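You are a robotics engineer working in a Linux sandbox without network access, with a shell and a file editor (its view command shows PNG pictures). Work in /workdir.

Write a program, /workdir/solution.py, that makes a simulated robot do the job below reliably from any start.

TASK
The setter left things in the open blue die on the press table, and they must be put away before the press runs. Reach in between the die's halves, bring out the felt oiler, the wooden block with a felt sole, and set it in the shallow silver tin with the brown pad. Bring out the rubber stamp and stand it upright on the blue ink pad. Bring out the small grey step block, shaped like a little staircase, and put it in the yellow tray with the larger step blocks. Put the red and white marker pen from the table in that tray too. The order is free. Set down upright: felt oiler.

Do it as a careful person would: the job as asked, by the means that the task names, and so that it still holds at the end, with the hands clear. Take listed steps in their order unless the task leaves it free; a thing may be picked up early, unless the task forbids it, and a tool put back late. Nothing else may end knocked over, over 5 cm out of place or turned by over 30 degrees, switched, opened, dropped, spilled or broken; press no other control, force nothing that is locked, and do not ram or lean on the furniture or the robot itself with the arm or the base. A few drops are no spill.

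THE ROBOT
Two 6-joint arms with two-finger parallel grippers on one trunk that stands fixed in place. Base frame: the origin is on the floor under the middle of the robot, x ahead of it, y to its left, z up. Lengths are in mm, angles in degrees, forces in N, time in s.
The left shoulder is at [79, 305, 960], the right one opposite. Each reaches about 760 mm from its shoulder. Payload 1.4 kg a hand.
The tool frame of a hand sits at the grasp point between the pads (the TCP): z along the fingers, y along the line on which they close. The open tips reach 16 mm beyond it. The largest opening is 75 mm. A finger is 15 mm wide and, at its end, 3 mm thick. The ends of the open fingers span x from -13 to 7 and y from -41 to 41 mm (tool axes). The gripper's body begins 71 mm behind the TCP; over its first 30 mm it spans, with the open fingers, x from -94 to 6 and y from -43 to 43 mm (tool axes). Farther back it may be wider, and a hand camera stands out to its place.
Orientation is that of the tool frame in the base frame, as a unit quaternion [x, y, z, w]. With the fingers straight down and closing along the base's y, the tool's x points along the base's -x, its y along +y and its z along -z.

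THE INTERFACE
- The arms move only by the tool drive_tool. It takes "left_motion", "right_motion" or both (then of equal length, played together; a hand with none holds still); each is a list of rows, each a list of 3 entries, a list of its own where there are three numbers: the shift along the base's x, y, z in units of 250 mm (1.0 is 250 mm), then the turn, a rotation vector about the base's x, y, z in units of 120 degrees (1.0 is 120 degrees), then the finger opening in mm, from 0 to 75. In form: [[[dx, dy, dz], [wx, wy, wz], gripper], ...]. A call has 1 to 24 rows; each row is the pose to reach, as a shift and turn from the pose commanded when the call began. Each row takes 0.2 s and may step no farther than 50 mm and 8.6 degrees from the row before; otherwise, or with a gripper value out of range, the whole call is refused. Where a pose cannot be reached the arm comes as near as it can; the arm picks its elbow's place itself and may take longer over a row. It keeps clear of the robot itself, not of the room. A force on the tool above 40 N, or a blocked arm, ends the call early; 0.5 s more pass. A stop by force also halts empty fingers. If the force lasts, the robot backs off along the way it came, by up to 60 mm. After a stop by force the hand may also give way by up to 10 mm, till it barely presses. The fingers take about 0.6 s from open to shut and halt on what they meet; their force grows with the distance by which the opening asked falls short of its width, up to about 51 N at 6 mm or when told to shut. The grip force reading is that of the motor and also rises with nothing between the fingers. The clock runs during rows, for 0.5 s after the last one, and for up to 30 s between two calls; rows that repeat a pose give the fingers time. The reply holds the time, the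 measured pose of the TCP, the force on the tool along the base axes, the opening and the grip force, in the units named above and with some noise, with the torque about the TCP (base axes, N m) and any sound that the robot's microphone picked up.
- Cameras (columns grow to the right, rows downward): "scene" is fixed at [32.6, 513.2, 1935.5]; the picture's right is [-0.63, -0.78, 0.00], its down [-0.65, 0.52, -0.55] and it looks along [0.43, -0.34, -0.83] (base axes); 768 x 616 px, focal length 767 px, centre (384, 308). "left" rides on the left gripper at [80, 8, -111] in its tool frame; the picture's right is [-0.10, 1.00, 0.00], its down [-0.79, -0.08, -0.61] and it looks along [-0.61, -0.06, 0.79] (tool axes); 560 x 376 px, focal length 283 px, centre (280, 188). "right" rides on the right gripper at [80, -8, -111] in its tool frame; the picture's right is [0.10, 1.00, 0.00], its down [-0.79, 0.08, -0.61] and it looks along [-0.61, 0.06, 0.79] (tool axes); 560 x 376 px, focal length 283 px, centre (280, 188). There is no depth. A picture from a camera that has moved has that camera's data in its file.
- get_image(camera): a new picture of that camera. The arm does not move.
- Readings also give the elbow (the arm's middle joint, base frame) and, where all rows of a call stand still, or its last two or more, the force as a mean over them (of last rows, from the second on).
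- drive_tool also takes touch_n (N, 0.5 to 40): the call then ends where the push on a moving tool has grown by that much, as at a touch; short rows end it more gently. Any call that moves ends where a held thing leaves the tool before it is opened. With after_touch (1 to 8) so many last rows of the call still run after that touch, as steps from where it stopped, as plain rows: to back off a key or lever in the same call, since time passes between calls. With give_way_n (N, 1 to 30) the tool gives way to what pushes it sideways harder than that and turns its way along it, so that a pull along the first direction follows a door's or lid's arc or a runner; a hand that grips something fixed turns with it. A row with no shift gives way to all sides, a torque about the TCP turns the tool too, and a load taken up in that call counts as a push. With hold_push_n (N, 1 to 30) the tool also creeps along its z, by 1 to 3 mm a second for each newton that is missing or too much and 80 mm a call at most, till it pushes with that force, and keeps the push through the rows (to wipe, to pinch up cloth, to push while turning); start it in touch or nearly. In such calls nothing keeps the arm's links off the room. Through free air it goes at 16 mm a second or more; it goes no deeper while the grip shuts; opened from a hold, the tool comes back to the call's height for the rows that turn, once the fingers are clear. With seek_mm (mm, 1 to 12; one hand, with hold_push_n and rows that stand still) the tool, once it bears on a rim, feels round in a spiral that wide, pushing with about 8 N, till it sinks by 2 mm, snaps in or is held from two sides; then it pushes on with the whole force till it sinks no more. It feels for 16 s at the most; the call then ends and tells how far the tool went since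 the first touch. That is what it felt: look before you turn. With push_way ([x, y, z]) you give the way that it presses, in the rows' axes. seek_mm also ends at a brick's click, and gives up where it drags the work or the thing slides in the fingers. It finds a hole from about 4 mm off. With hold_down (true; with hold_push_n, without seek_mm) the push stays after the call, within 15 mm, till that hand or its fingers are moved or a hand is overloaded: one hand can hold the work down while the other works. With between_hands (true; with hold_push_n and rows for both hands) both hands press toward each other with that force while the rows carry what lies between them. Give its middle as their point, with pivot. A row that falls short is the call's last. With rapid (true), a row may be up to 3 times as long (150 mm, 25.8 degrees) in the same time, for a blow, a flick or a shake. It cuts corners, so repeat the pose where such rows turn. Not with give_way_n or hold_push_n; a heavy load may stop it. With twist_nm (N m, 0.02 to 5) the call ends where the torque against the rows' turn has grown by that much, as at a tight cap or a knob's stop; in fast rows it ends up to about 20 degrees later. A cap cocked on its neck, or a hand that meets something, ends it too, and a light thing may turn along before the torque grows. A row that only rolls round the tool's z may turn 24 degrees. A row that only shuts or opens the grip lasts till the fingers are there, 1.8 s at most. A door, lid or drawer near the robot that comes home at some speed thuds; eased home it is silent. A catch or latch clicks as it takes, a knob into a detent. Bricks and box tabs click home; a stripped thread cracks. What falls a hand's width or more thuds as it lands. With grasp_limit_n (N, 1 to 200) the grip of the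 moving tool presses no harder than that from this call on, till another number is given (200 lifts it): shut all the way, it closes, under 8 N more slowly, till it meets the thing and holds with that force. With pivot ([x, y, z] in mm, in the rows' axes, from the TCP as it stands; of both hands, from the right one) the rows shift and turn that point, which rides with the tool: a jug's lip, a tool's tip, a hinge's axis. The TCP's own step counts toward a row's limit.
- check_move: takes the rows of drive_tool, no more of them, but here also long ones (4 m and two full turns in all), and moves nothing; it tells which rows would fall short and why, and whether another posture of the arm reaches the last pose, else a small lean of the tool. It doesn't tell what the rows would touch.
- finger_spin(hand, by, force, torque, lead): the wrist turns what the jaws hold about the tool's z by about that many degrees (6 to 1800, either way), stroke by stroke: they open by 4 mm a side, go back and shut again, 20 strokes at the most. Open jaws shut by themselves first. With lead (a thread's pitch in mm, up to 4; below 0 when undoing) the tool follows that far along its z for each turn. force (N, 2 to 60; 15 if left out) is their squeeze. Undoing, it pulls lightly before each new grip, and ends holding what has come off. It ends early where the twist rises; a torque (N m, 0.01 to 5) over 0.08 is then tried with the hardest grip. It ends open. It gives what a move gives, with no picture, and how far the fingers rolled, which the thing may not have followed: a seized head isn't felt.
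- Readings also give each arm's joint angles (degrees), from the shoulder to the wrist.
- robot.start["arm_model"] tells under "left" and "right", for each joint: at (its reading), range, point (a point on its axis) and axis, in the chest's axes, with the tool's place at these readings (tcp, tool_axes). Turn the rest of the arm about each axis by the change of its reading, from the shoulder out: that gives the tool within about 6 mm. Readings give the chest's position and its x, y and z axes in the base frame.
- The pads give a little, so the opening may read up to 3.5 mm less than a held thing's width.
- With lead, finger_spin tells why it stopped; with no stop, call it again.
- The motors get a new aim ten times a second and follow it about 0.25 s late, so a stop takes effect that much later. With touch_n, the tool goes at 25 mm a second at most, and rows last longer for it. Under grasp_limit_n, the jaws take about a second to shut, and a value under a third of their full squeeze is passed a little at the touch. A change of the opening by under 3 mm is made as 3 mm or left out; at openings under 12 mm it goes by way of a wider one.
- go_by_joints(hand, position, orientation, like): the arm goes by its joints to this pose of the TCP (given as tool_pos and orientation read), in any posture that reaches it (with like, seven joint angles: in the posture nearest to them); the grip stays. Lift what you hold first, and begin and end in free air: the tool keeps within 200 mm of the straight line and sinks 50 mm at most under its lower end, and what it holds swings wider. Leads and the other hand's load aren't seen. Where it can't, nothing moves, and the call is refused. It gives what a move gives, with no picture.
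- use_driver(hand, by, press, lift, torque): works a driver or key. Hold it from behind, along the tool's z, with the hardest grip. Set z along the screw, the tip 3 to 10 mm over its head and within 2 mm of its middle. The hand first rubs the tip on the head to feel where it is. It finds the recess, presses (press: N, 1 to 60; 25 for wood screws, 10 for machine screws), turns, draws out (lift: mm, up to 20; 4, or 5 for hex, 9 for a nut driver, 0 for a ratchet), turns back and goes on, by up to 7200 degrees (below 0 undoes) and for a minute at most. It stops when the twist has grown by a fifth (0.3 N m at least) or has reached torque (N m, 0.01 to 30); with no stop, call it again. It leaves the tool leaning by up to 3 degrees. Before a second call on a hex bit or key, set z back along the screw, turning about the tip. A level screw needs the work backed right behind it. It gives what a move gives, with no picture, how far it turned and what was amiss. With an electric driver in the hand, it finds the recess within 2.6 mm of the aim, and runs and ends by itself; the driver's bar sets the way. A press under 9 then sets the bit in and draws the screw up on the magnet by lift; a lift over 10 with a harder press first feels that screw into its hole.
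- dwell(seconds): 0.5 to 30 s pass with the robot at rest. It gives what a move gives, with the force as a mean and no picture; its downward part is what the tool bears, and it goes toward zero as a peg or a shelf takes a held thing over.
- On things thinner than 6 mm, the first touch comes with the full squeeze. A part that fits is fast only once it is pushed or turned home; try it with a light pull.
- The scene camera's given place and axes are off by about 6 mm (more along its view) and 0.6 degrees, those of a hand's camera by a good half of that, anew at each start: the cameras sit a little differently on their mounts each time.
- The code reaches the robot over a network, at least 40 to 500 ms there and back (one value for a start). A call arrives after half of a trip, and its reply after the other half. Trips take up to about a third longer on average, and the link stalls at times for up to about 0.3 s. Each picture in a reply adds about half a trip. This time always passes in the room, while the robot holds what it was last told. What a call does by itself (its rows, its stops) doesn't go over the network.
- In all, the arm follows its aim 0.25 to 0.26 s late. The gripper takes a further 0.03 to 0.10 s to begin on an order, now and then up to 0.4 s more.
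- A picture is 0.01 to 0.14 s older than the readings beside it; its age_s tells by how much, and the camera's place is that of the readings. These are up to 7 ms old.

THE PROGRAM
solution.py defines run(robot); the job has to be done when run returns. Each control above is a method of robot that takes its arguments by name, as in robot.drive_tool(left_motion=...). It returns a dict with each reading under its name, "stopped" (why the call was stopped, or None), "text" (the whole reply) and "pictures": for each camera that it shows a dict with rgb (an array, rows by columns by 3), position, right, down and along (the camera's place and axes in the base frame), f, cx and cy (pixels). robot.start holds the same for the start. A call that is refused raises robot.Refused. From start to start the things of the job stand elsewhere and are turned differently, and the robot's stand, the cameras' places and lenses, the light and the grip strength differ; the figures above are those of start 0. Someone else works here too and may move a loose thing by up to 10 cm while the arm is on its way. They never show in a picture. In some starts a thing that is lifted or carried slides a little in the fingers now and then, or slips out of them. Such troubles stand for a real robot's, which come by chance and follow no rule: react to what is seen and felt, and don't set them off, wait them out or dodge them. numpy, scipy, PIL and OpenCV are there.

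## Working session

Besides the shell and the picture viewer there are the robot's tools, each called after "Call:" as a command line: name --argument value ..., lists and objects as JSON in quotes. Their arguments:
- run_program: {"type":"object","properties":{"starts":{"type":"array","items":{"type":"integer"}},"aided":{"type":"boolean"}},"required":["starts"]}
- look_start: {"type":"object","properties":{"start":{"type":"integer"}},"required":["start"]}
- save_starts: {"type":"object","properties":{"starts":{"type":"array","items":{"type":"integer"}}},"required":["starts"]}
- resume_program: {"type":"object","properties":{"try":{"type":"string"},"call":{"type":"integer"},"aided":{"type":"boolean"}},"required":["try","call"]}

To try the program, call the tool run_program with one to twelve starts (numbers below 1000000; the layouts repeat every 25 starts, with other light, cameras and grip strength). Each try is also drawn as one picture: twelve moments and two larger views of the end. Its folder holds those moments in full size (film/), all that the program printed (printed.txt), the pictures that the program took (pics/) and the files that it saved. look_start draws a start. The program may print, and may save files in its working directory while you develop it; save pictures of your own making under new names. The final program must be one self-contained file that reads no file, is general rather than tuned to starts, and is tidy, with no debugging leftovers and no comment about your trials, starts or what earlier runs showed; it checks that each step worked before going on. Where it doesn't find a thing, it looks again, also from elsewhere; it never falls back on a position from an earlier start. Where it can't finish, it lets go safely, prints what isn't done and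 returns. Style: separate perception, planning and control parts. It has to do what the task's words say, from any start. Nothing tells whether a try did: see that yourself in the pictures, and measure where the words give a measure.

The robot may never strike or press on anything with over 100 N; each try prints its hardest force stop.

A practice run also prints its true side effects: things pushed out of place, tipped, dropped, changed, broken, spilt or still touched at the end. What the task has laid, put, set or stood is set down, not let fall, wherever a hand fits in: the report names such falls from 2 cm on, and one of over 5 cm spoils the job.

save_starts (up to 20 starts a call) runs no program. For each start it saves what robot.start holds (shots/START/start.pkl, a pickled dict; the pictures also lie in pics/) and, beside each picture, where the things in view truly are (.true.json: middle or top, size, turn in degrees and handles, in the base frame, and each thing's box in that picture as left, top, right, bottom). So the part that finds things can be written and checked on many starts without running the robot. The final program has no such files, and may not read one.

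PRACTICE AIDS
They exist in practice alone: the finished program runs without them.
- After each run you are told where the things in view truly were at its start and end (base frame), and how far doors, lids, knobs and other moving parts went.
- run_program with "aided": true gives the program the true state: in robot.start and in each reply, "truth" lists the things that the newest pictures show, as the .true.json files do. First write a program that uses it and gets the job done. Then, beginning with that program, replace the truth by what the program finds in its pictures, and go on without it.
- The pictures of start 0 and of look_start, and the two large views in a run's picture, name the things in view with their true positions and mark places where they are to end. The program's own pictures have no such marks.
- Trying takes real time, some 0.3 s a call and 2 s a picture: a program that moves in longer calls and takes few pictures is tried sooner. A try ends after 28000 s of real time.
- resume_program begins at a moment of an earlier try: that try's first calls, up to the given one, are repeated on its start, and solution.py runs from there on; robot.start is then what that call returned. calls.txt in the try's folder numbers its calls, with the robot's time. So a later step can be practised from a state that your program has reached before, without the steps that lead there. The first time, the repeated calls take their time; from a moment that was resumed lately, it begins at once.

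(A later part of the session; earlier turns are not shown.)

View /workdir/dev/a.png

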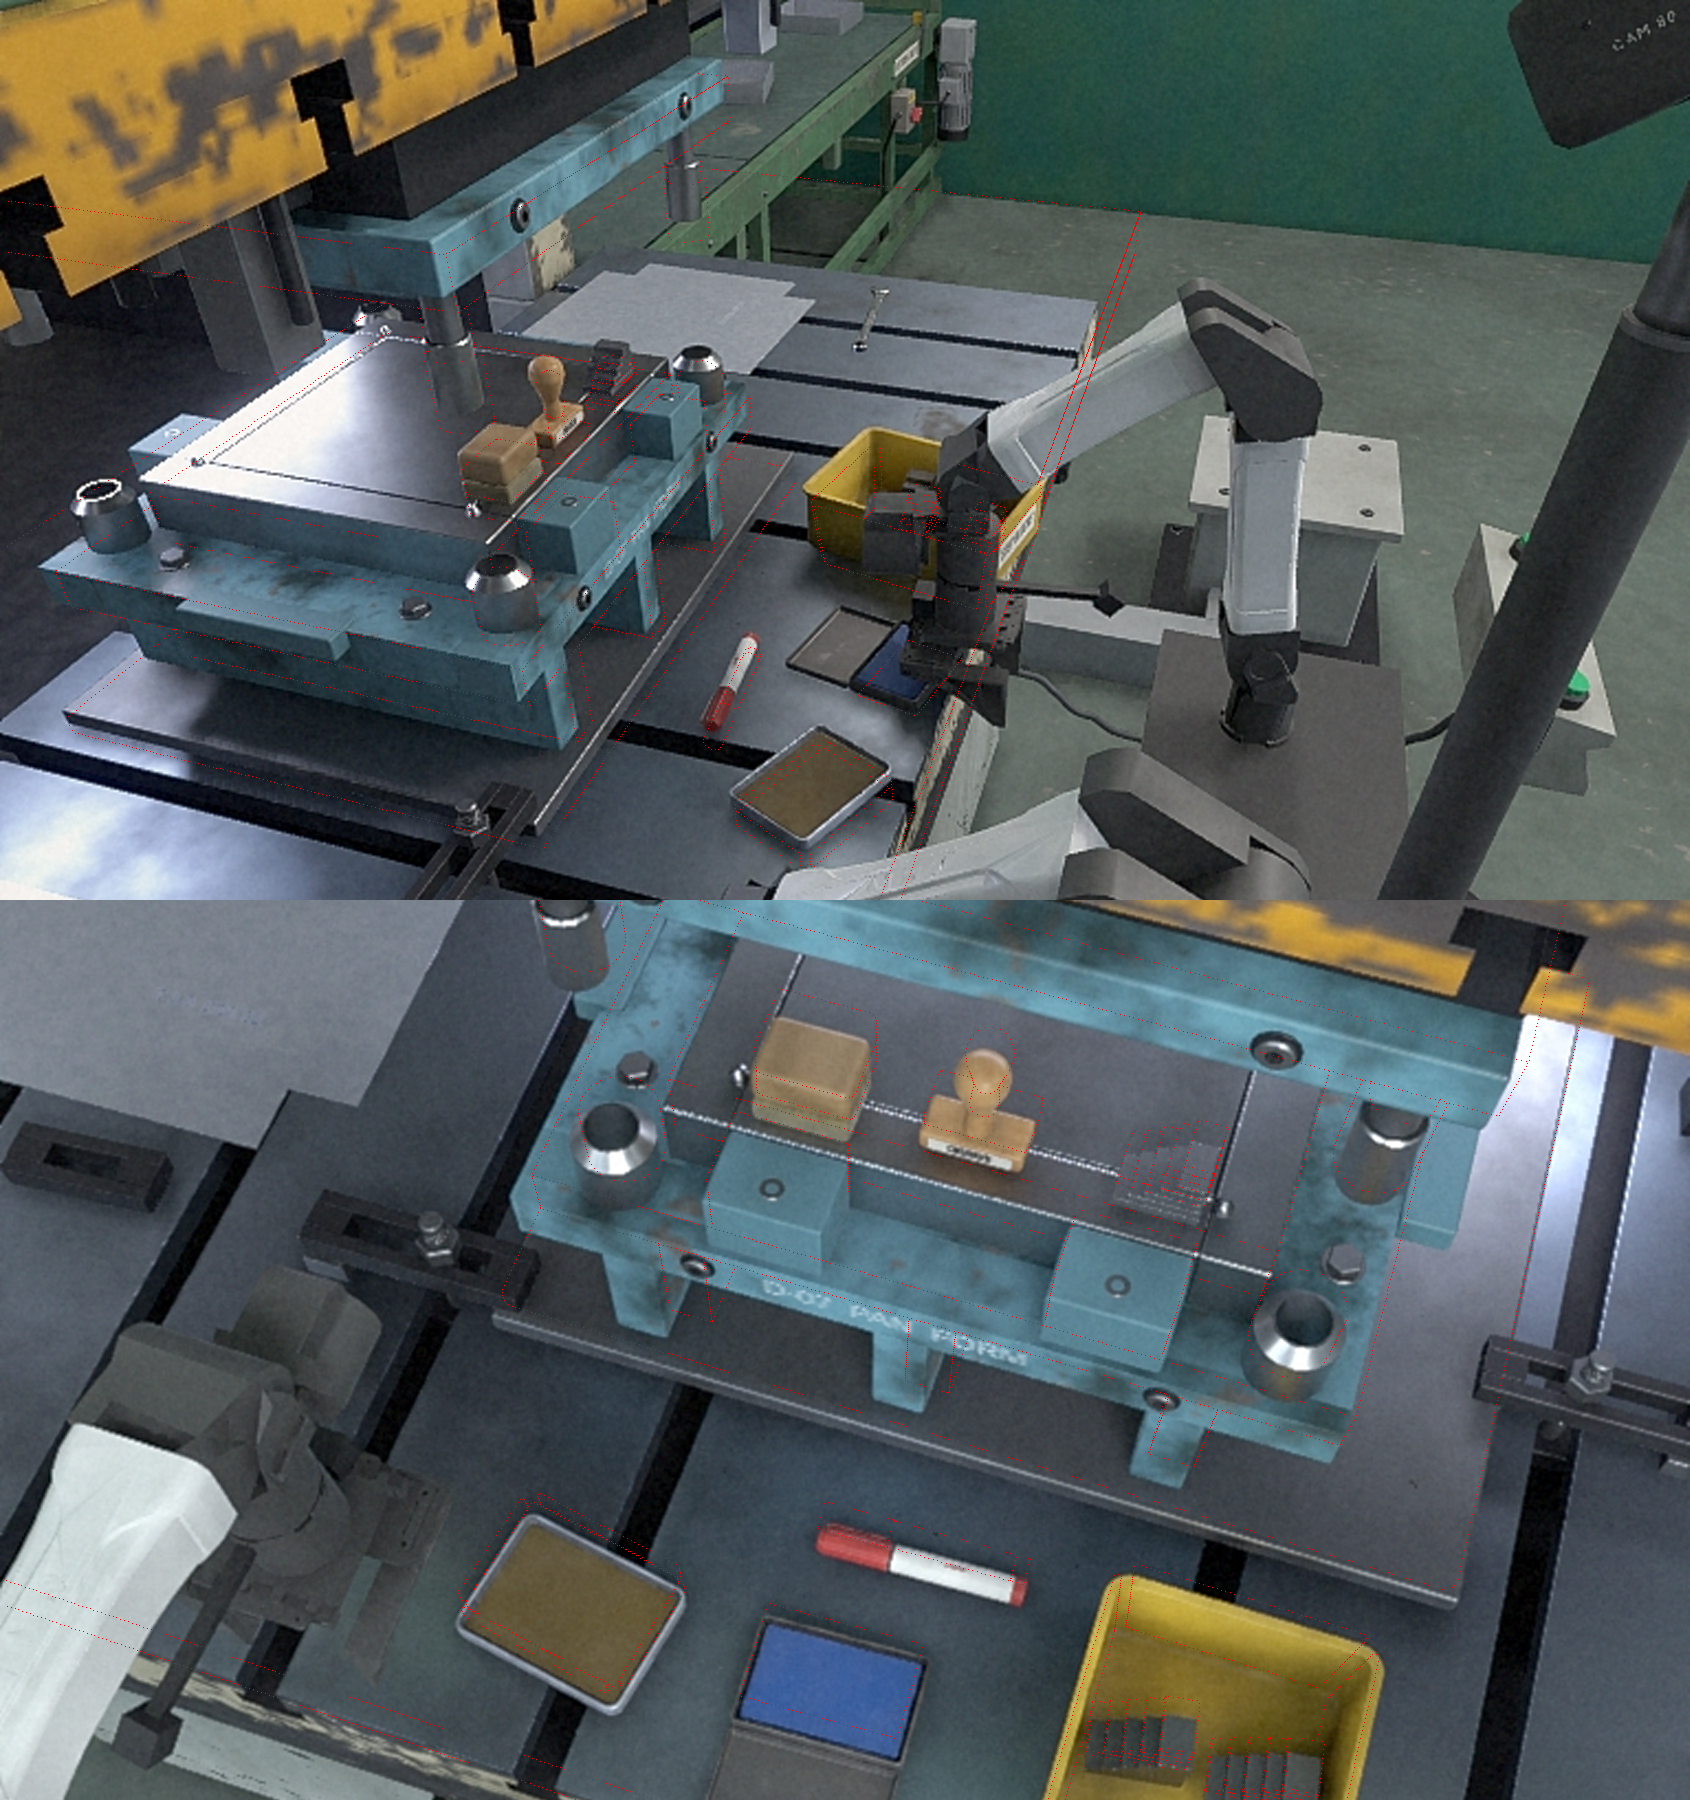

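```bash
cd /workdir; ls; ls dev src runs; cat src/00_head.py src/10_geometry.py
```

```text
dev
m0.png
m1.png
m2.png
m3.png
pics
runs
shots
solution.py
src
start0
tab.py
dev:
a.png
b.png
cal.py
calib.py
ctl.py
e1.py
e2.py
e3.py
e4.py
kin.py
mk.sh
mont.py
ov.py
t.py
tri.py
util.py

runs:
002_start1
004_start0
005_start0
006_start0
007_start25
008_start25

src:
00_head.py
10_geometry.py
import itertools

import cv2
import numpy as np
from scipy.spatial import ConvexHull
from scipy.spatial.transform import Rotation

# ----------------------------------------------------------------------------
# Geometry: poses, convex solids and the bodies made of them (mm, degrees)
# ----------------------------------------------------------------------------

UP = np.array([0.0, 0.0, 1.0])


def turn(vector):
    """The rotation matrix of a rotation vector."""
    return cv2.Rodrigues(np.radians(np.asarray(vector, float)))[0]


def turn_vector(matrix):
    """The rotation vector of a rotation matrix."""
    return np.degrees(Rotation.from_matrix(matrix).as_rotvec())


def about_z(angle):
    return turn([0, 0, angle])


def unit(vector):
    return vector / np.maximum(np.linalg.norm(vector, axis=-1, keepdims=True), 1e-9)


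def heading(vector):
    return float(np.degrees(np.arctan2(vector[1], vector[0])))


def wrapped(angle, period=360.0):
    return (angle + period / 2) % period - period / 2


class Pose:
    """A place p and an orientation R."""

    def __init__(self, p=(0, 0, 0), R=None):
        self.p = np.array(p, float)
        self.R = np.eye(3) if R is None else np.array(R, float)

    def __matmul__(self, other):
        return Pose(self.p + self.R @ other.p, self.R @ other.R)

    def inverse(self):
        return Pose(-self.R.T @ self.p, self.R.T)

    def outward(self, points):
        return np.asarray(points, float) @ self.R.T + self.p

    def inward(self, points):
        return (np.asarray(points, float) - self.p) @ self.R

    def shifted(self, shift):
        return Pose(self.p + shift, self.R)

    def towards(self, other, share):
        return Pose(self.p + share * (other.p - self.p),
                    turn(share * turn_vector(other.R @ self.R.T)) @ self.R)


class Solid:
    """A convex part with the name of its paint (None: it is not looked for)."""

    def __init__(self, points, paint=None, creases=False):
        points = np.asarray(points, float)
        hull = ConvexHull(points)
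        self.points, self.paint, self.creases = points[hull.vertices], paint, creases
        self.middle = (self.points.min(0) + self.points.max(0)) / 2
        self.radius = np.linalg.norm(self.points - self.middle, axis=1).max()
        self.planes = np.unique(hull.equations.round(5), axis=0)
        ends, sides = [], []
        for face, (corners, neighbours) in enumerate(zip(hull.simplices, hull.neighbors)):
            for k, other in enumerate(neighbours):
                pair = hull.equations[[face, other], :3]
                if other > face and pair[0] @ pair[1] < 0.9999:
                    ends.append(points[np.delete(corners, k)])
                    sides.append(pair)
        self.edge_ends, self.edge_sides = np.array(ends), np.array(sides)

    def distance(self, points):
        """A lower bound of the distance from the solid; below 0 inside it."""
        return (points @ self.planes[:, :3].T + self.planes[:, 3]).max(-1)

    def entry(self, eye, points, swell=0.0):
        """The share of the way from the eye to each point at which the solid is met."""
        start = self.planes[:, :3] @ eye + self.planes[:, 3] - swell
        rate = (points - eye) @ self.planes[:, :3].T
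        rate[np.abs(rate) < 1e-9] = 1e-9
        share = -start / rate
        enter = np.where(rate < 0, share, 0.0).max(1).clip(0)
        leave = np.where(rate > 0, share, np.inf).min(1)
        return np.where(enter < leave, enter, np.inf)


def box(x, y, z, paint=None, bevel=0.0, creases=False):
    """A box between the given limits, with rounded edges if bevel is given."""
    low, high = np.sort(np.array([x, y, z], float), axis=1).T
    signs = np.array(list(itertools.product((-1, 1), repeat=3)))
    corners = (low + high) / 2 + signs * ((high - low) / 2 - bevel)
    if bevel:
        ways = unit(np.array(list(itertools.product((0.0, 1.0), repeat=3))[1:]))
        corners = (corners[:, None] + bevel * signs[:, None] * ways).reshape(-1, 3)
    return Solid(corners, paint, creases)


def lathe(profile, paint=None, at=(0, 0, 0), axis=2, sides=16):
    """A solid of revolution from (place along the axis, radius) pairs."""
    angles = np.arange(sides) * 2 * np.pi / sides
    points = np.array([(r * np.cos(a), r * np.sin(a), h) for h, r in profile for a in angles])
    return Solid(np.roll(points, (axis + 1) % 3, axis=1) + at, paint)


def walls(foot, top, height, thickness, paint, corner):
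    """The four walls of an open box; foot and top are its outer half sizes."""
    solids = []
    for axis, sign in itertools.product((0, 1), (-1, 1)):
        points = []
        for half, z in ((foot, height[0]), (top, height[1])):
            for inset, end in itertools.product((0, thickness), (-1, 1)):
                point = [0, 0, z]
                point[axis] = sign * (half[axis] - inset)
                point[1 - axis] = end * (half[1 - axis] - corner)
                points.append(point)
        solids.append(Solid(points, paint))
    return solids


class Body:
    """A named set of solids at a pose."""

    def __init__(self, name, solids, pose):
        self.name, self.solids, self.pose = name, solids, pose

    def at(self, pose):
        return Body(self.name, self.solids, pose)

    def corners(self):
        return self.pose.outward(np.vstack([solid.points for solid in self.solids]))

    def distance(self, points):
        local = self.pose.inward(points)
        return np.min([solid.distance(local) for solid in self.solids], axis=0)

    def entry(self, eye, points, swell=0.0):
        eye, points = self.pose.inward(eye), self.pose.inward(points)
        ways = unit(points - eye)
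        shares = np.full(len(points), np.inf)
        for solid in self.solids:
            offset = solid.middle - eye
            near = offset @ offset - (ways @ offset) ** 2 < (solid.radius + 2 * abs(swell)) ** 2
            if near.any():
                shares[near] = np.minimum(shares[near], solid.entry(eye, points[near], swell))
        return shares
```

```bash
cd /workdir/dev; cat util.py kin.py ctl.py calib.py mk.sh mont.py
```

```text
import json,glob,pickle,numpy as np,cv2
from PIL import Image
def load(s): return pickle.load(open(f'/workdir/shots/{s}/start.pkl','rb'))
def truth(s): return json.load(open(f'/workdir/shots/{s}/pics/000_scene.true.json'))['things']
def starts(): return sorted(int(p.split('/')[-1]) for p in glob.glob('/workdir/shots/*'))
def proj(p,X):
    X=np.asarray(X,float)-p['position']
    z=X@np.array(p['along'])
    return np.stack([p['cx']+p['f']*(X@np.array(p['right']))/z,p['cy']+p['f']*(X@np.array(p['down']))/z],-1)
def ray(p,u,v):
    d=np.array(p['along'])+(u-p['cx'])/p['f']*np.array(p['right'])+(v-p['cy'])/p['f']*np.array(p['down'])
    return d/np.linalg.norm(d)
def onz(p,u,v,z):
    d=ray(p,u,v); return np.array(p['position'])+d*(z-p['position'][2])/d[2]
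def loadpic(path):
    p=json.load(open(path.replace('.png','.json')))
    p={k:(np.array(v) if isinstance(v,list) else v) for k,v in p.items()}
    p['rgb']=np.array(Image.open(path).convert('RGB')); return p
def crop(rgb,x0,y0,x1,y1,k,gam=1.0,grid=0):
    c=rgb[y0:y1,x0:x1].astype(np.float32)/255
    c=(c**gam*255).astype(np.uint8)
    c=cv2.resize(c,None,fx=k,fy=k,interpolation=cv2.INTER_CUBIC)
    if grid:
        for x in range((x0//grid+1)*grid,x1,grid):
            cv2.line(c,(int((x-x0)*k),0),(int((x-x0)*k),8),(255,255,0)); cv2.putText(c,str(x),(int((x-x0)*k),20),0,.4,(255,255,0))
        for y in range((y0//grid+1)*grid,y1,grid):
            cv2.line(c,(0,int((y-y0)*k)),(8,int((y-y0)*k)),(255,255,0)); cv2.putText(c,str(y),(10,int((y-y0)*k)),0,.4,(255,255,0))
    return c
def save(a,n): Image.fromarray(a).save(n)
import numpy as np
from scipy.spatial.transform import Rotation as Rot
class ArmModel:
    def __init__(s, m, chest):
        k=[i for i,(lo,hi) in enumerate(m['range']) if hi>lo]
        s.k=k
        s.q0=np.array(m['at'])[k]; s.lo,s.hi=np.array(m['range'])[k].T
        s.pt=np.array(m['point'])[k]+chest; s.ax=np.array(m['axis'])[k]; s.ax/=np.linalg.norm(s.ax,axis=1)[:,None]
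        s.tcp=np.array(m['tcp'])+chest; s.R=Rot.from_matrix(np.array(m['tool_axes']).T).as_matrix()
    def fk(s,q):
        R=np.eye(3); t=np.zeros(3); P=[];A=[]
        Rs=Rot.from_rotvec(s.ax*np.radians(q-s.q0)[:,None]).as_matrix()
        for r,p,a in zip(Rs,s.pt,s.ax):
            P.append(R@p+t); A.append(R@a)
            t=t+R@(p-r@p); R=R@r
        return R@s.tcp+t,R@s.R,np.array(P),np.array(A)
    def ik(s,p,R,q=None,it=80):
        q=s.q0.copy() if q is None else np.array(q,float)
        for i in range(it):
            pp,RR,P,A=s.fk(q)
            e=np.r_[p-pp,200*Rot.from_matrix(R@RR.T).as_rotvec()]
            if np.linalg.norm(e)<.05: break
            J=np.r_[np.cross(A,pp-P).T,200*A.T]
            dq=np.degrees(J.T@np.linalg.solve(J@J.T+25*np.eye(6),e))
            dq*=min(1,15/np.abs(dq).max())
            q=np.clip(q+dq,s.lo,s.hi)
        return q,np.linalg.norm(e)
def tool(pitch,yaw=0,roll=0):
    return (Rot.from_euler('z',yaw,degrees=True)*Rot.from_euler('y',-pitch,degrees=True)*Rot.from_quat([0,1,0,0])*Rot.from_euler('z',roll,degrees=True)).as_matrix()
if __name__=='__main__':
    from util import *
    np.set_printoptions(precision=0,suppress=True)
    d=load(0); M={h:ArmModel(d['arm_model'][h],np.array(d['chest position'])) for h in('left','right')}
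    for sx,sy in[(740,280),(740,-220),(690,180),(690,130),(690,80),(690,30),(690,-70)]:
        for n,o in[('oiler',(-13,100,1143)),('stamp',(-5,0,1171)),('stampbase',(-5,0,1125)),('step',(-5,-110,1124))]:
            p=np.array([sx,sy,0])+o; h='left' if p[1]>0 else 'right'
            out=[]
            rad=np.degrees(np.arctan2(p[1]-M[h].pt[0][1],p[0]-60))
            for yaw in(0,rad):
                for ph in range(50,100,2):
                    q,e=M[h].ik(p,tool(ph,yaw))
                    if e<1 and q[2]>30: out.append((round(yaw),ph,q)); break
            print(sx,sy,n,h,out)
import pickle,time
np.set_printoptions(precision=1,suppress=True,linewidth=200)
def rv(R): return np.degrees(Rot.from_matrix(R).as_rotvec())
def rm(v): return Rot.from_rotvec(np.radians(v)).as_matrix()
class Rig:
    def __init__(s,robot):
        s.r=robot; s.last=robot.start; s.gap={h:min(75,robot.start[h+'_finger_gap']) for h in('left','right')}
        s.cmd={h:s.pose(h) for h in('left','right')}
        s.log=[]
    def pose(s,h):
        return np.array(s.last[h+'_tool_pos'],float),Rot.from_quat(s.last[h+'_orientation']).as_matrix()
    def keep(s,r,tag=''):
        s.last={**s.last,**r}
        s.log.append((tag,r)); return r
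    def go(s,h,p=None,R=None,gap=None,step=40,rstep=7,tag='',hold=0,smooth=True,**kw):
        p0,R0=s.cmd[h]
        p=p0 if p is None else np.array(p,float); R=R0 if R is None else R
        if gap is not None: s.gap[h]=gap
        d=p-p0; w=rv(R@R0.T)
        n=max(2,int(np.ceil(max(np.linalg.norm(d)/step,np.linalg.norm(w)/rstep)*1.57)))
        u=(1-np.cos(np.pi*np.arange(n+1)/n))/2 if smooth else np.arange(n+1)/n
        i=0
        while i<n:
            m=min(24-hold,n-i)
            rows=[[list(d*(u[i+k]-u[i])/250),list(w*(u[i+k]-u[i])/120),s.gap[h]] for k in range(1,m+1)]
            rows+=[rows[-1]]*hold
            r=s.keep(s.r.drive_tool(**{h+'_motion':rows},**kw),tag); i+=m
            short='out of reach' in r['text']
            if short: print([l for l in r['text'].split('\n') if 'out of reach' in l])
            if r['stopped'] or short: break
        s.cmd[h]=(p,R)
        q,Q=s.pose(h)
        if r['stopped'] or short: s.cmd[h]=(q,Q)
        print(tag,h,'t',r['time_s'],'cmd',p,'err',q-p,rv(Q@R.T),'F',r[h+'_contact_force'],'gap',r[h+'_finger_gap'],r[h+'_gripper_force'],'q',r[h+'_joint angles'],r['stopped'],r.get('sound',''))
        return r
    def pic(s,c,tag=''):
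        r=s.r.get_image(camera=c); s.keep(r,tag); return r['pictures'][c]
    def dump(s): pickle.dump(s.log,open('log.pkl','wb'))

    def probe(s,h,n=4,name='felt oiler',dt=.5):
        for i in range(n):
            r=s.keep(s.r.dwell(seconds=dt),'probe'); p,R=s.pose(h)
            T=[t for t in r['truth'] if t['name']==name]
            if T: print('    ',r['time_s'],'read-cmd',p-s.cmd[h][0],rv(R@s.cmd[h][1].T),'obj-read',np.array(T[0]['centre'])-p,T[0]['tilt'],T[0]['yaw'],'F',r[h+'_contact_force'])
import sys,time
exec(open('../src/00_head.py').read()+open('../src/10_geometry.py').read())
from util import *
from scipy.ndimage import map_coordinates
np.set_printoptions(precision=1,suppress=True,linewidth=200)
D=dict(px=-13,pl=292,pr=-356,pz=18,lx=10,ly=165,lw=15,lb=440,sx=0,sb=460,sy=252,sz0=122,sz1=160,tx=59,tb=400,ty=182,hx0=2,hx1=52,hy0=68,hy1=138,hz=209,
 bx=36,by=205,br=24,bz=200,ux=0,uy=240,uz0=448,uz1=486,gr=20,gz0=348,gz1=400,gr2=16,edge=-300,slab=-80,
 ow=46-26,sh=16,sr=3,nr=7,nz=36,kr=13.5,kz=64,fr=8.5,
 tpx=54,tpy=39,tpz=12,ipx=50,ipy=31,trx=72,try_=102,pc=22,pe=-59,prr=9)
def shapes(d):
    S={}
    die=[box((d['px'],480),(d['pr'],d['pl']),(0,d['pz']),'dark'),
      box((d['sx'],d['sb']),(-d['sy'],d['sy']),(d['sz0'],d['sz1']),'teal',creases=True),
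      box((d['tx'],d['tb']),(-d['ty'],d['ty']),(d['sz1'],210),'steel',creases=True),
      box((d['ux'],d['sb']),(-d['uy'],d['uy']),(d['uz0'],d['uz1']),'teal',creases=True),
      box((d['edge'],800),(-1500,1500),(d['slab'],0),'dark',creases=True)]
    for y in(-d['ly'],0,d['ly']): die.append(box((d['lx'],d['lb']),(y-d['lw'],y+d['lw']),(d['pz'],d['sz0']),'teal',creases=True))
    for s in(-1,1):
        die+=[box((d['hx0'],d['hx1']),(s*d['hy0'],s*d['hy1']),(d['sz1']-3,d['hz']),'teal',2),
          lathe([(d['sz1'],d['br']),(d['bz'],d['br']),(210,16)],'steel',(d['bx'],s*d['by'],0)),
          lathe([(d['gz0'],d['gr']),(d['gz1'],d['gr'])],'steel',(d['bx'],s*d['by'],0)),
          lathe([(d['gz1'],d['gr2']),(d['uz0'],d['gr2'])],'steel',(d['bx'],s*d['by'],0))]
    die.append(box((20,440),(-210,210),(d['uz1'],700)))
    S['die']=die
    S['felt oiler']=[box((-30,30),(-22.5,22.5),(0,d['ow']),'felt',3),box((-30,30),(-22.5,22.5),(d['ow'],46),'wood',4)]
    S['rubber stamp']=[box((-31,31),(-16,16),(d['sr'],d['sh']),'wood',2),lathe([(d['sh'],d['fr']),(d['nz'],d['nr'])],'wood'),
       lathe([(d['nz'],d['nr']),(d['kz']-8,d['kr']*.93),(d['kz'],d['kr']),(d['kz']+8,d['kr']*.82),(78,4)],'wood')]
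    S['small step block']=[box((-25.5+8.5*i,25.5),(-16,16),(6.8*i,6.8*i+6.8),'grey',creases=True) for i in range(5)]
    S['large step block']=[box((-30+10*i,30),(-16,16),(8*i,8*i+8),'grey',creases=True) for i in range(5)]
    S['oil pad tin']=walls((60,45),(60,45),(0,16),2,'silver',8)+[box((-d['tpx'],d['tpx']),(-d['tpy'],d['tpy']),(0,d['tpz']),'brown')]
    S['ink pad']=[box((-d['ipx'],d['ipx']),(-36-d['ipy'],-36+d['ipy']),(13,14),'blue')]
    S['parts tray']=walls((d['trx'],d['try_']),(80,110),(0,75),4,'yellow',10)
    S['marker pen']=[lathe([(d['pc'],d['prr']),(67.5,d['prr'])],'red',(0,0,9),0),lathe([(d['pe'],8.5),(d['pc'],8.5)],'white',(0,0,9),0),lathe([(-67.5,8.5),(d['pe'],8.5)],'red',(0,0,9),0)]
    return S
def bodies(S,T):
    B=[]
    for t in T:
        if t['name'] in S and 'centre' in t: B.append(Body(t['name'],S[t['name']],Pose([*t['centre'][:2],t['foot_top_z'][0]],about_z(t['yaw']))))
        if t['name']=='rubber stamp': B.append(Body('die',S['die'],Pose([t['centre'][0]-90,t['centre'][1],900])))
    return B
def outline(b,eye,f,spacing=5):
    e=b.pose.inward(eye); X=[];Tn=[]
    for s in b.solids:
        if not s.paint: continue
        fac=np.einsum('eij,ej->ei',s.edge_sides,e-s.edge_ends[:,0])>0
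        use=fac[:,0]!=fac[:,1]
        if s.creases: use|=fac.all(1)
        for a,c in s.edge_ends[use]:
            dist=max(100,min(np.linalg.norm(a-e),np.linalg.norm(c-e),np.linalg.norm((a+c)/2-e)))
            n=max(1,int(np.linalg.norm(c-a)*f/dist/spacing))
            X.append(a+(np.arange(n)[:,None]+.5)/n*(c-a)); Tn.append(np.tile(unit(c-a),(n,1)))
    return b.pose.outward(np.vstack(X)),np.vstack(Tn)@b.pose.R.T
def visible(p,B,X):
    ok=(X-p['position'])@p['along']>20; uv=proj(p,X); H,W=p['rgb'].shape[:2]
    ok&=(uv[:,0]>3)&(uv[:,1]>3)&(uv[:,0]<W-3)&(uv[:,1]<H-3)
    for b in B:
        i=np.where(ok)[0]; ok[i]=b.entry(p['position'],X[i],-.3)>1
    return ok
def show(p,B,k=2):
    im=crop(p['rgb'],0,0,9999,9999,k,.8)
    for b in B:
        X,_=outline(b,p['position'],p['f'],2); X=X[visible(p,B,X)]
        for u in proj(p,X)*k: cv2.circle(im,(int(u[0]),int(u[1])),0,(255,0,0),-1)
    return im
if __name__=='__main__':
    S=shapes(D)
    save(np.vstack([show(load(s)['pictures']['scene'],bodies(S,truth(s)),2.2)[a:a+900] for s,a in((8,0),(15,100))]),'a.png')
#!/bin/bash
cd /workdir/dev; (sed '/^if __name__/,$d' kin.py; cat ctl.py; cat $1) > ../solution.py
import sys,glob,numpy as np,cv2
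from PIL import Image
def mont(files,out,cols=3,k=1.0,gam=.8):
    ims=[]
    for f in files:
        a=np.array(Image.open(f).convert('RGB'))
        if 'scene' not in f and 'film' not in f: a=a[::-1,::-1]
        a=((a/255.)**gam*255).astype(np.uint8)
        s=k*560/a.shape[1]
        a=cv2.resize(a,None,fx=s,fy=s,interpolation=cv2.INTER_CUBIC if s>1 else cv2.INTER_AREA)
        cv2.putText(a,f.split('/')[-1],(5,15),0,.5,(255,255,0)); ims.append(a)
    h=max(a.shape[0] for a in ims); w=max(a.shape[1] for a in ims); rows=(len(ims)+cols-1)//cols
    M=np.zeros((h*rows,w*cols,3),np.uint8)
    for i,a in enumerate(ims): M[i//cols*h:i//cols*h+a.shape[0],i%cols*w:i%cols*w+a.shape[1]]=a
    Image.fromarray(M).save(out)
if __name__=='__main__':
    mont(sys.argv[3:],'/workdir/dev/a.png',int(sys.argv[1]),float(sys.argv[2]))
```

View /workdir/start0/pics/000_scene.png

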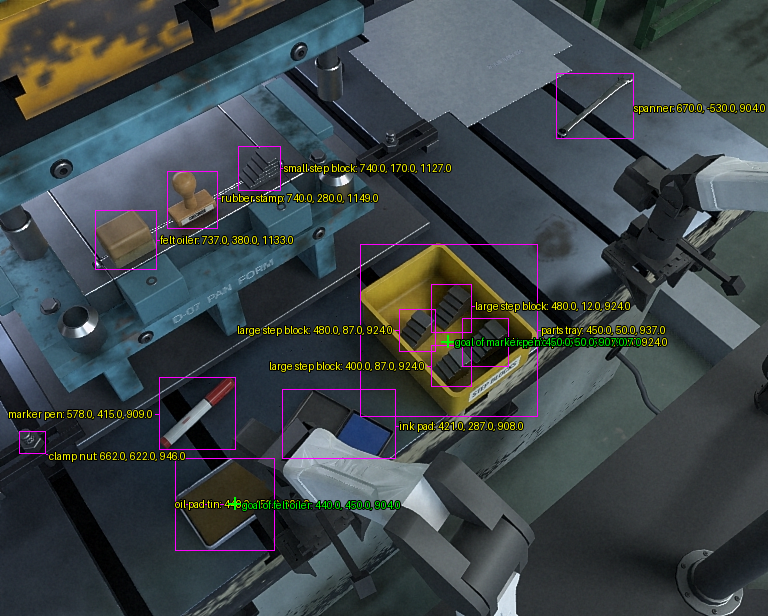

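```bash
cd /workdir; ls runs/008_start25 runs/008_start25/pics; cat dev/e4.py; cd dev; python mont.py 3 1.0 $(ls ../runs/008_start25/pics/*.png | head -15)
```

```text
runs/008_start25:
calls.txt
film
film.png
log.pkl
pics
printed.txt
solution.py

runs/008_start25/pics:
000_left.json
000_left.png
000_right.json
000_right.png
000_scene.json
000_scene.png
005_left.json
005_left.png
007_left.json
007_left.png
010_left.json
010_left.png
012_left.json
012_left.png
015_left.json
015_left.png
017_left.json
017_left.png
019_left.json
019_left.png
022_left.json
022_left.png
024_left.json
024_left.png
027_left.json
027_left.png
029_left.json
029_left.png
031_left.json
031_left.png
034_left.json
034_left.png
036_left.json
036_left.png
039_left.json
039_left.png
041_left.json
041_left.png
045_right.json
045_right.png
046_scene.json
046_scene.png
049_right.json
049_right.png
050_scene.json
050_scene.png
052_right.json
052_right.png
054_scene.json
054_scene.png
def run(robot):
    g=Rig(robot)
    def look(h,p,R,tag,cams=None,step=35):
        g.go(h,p,R,tag=tag,step=step,hold=2)
        for c in cams or [h]: g.pic(c,tag)
    g.go('left',[290,379,1020],tool(0),tag='up')
    g.go('right',[290,-297,1020],tool(0),tag='up')
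    look('left',[440,450,1000],tool(10),'tin')
    look('left',[440,450,950],tool(0),'tin')
    look('left',[390,275,1000],tool(0),'pad')
    look('left',[390,275,950],tool(0,20),'pad')
    look('left',[450,300,1050],tool(20),'via')
    look('left',[450,80,1040],tool(10,-20),'tray')
    look('left',[500,80,1020],tool(10,-80),'tray')
    look('left',[540,400,1000],tool(20),'pen')
    look('left',[450,300,1150],tool(50),'die')
    look('left',[560,280,1200],tool(58),'die')
    look('left',[600,170,1190],tool(62),'die')
    look('left',[660,170,1180],tool(72),'die')
    look('left',[660,280,1190],tool(72),'die')
    look('left',[560,450,1190],tool(60,-25),'die')
    look('left',[560,100,1190],tool(62,25),'die')
    look('left',[500,250,1150],tool(90),'hand')
    g.go('right',[350,-200,1100],tool(40,40),tag='via')
    look('right',[400,30,1170],tool(55,88),'hand',['right','scene'])
    look('left',[400,250,1000],tool(0),'hand',['right','scene'])
    look('left',[400,250,1000],tool(0,80),'hand',['right','scene'])
    g.dump()
```

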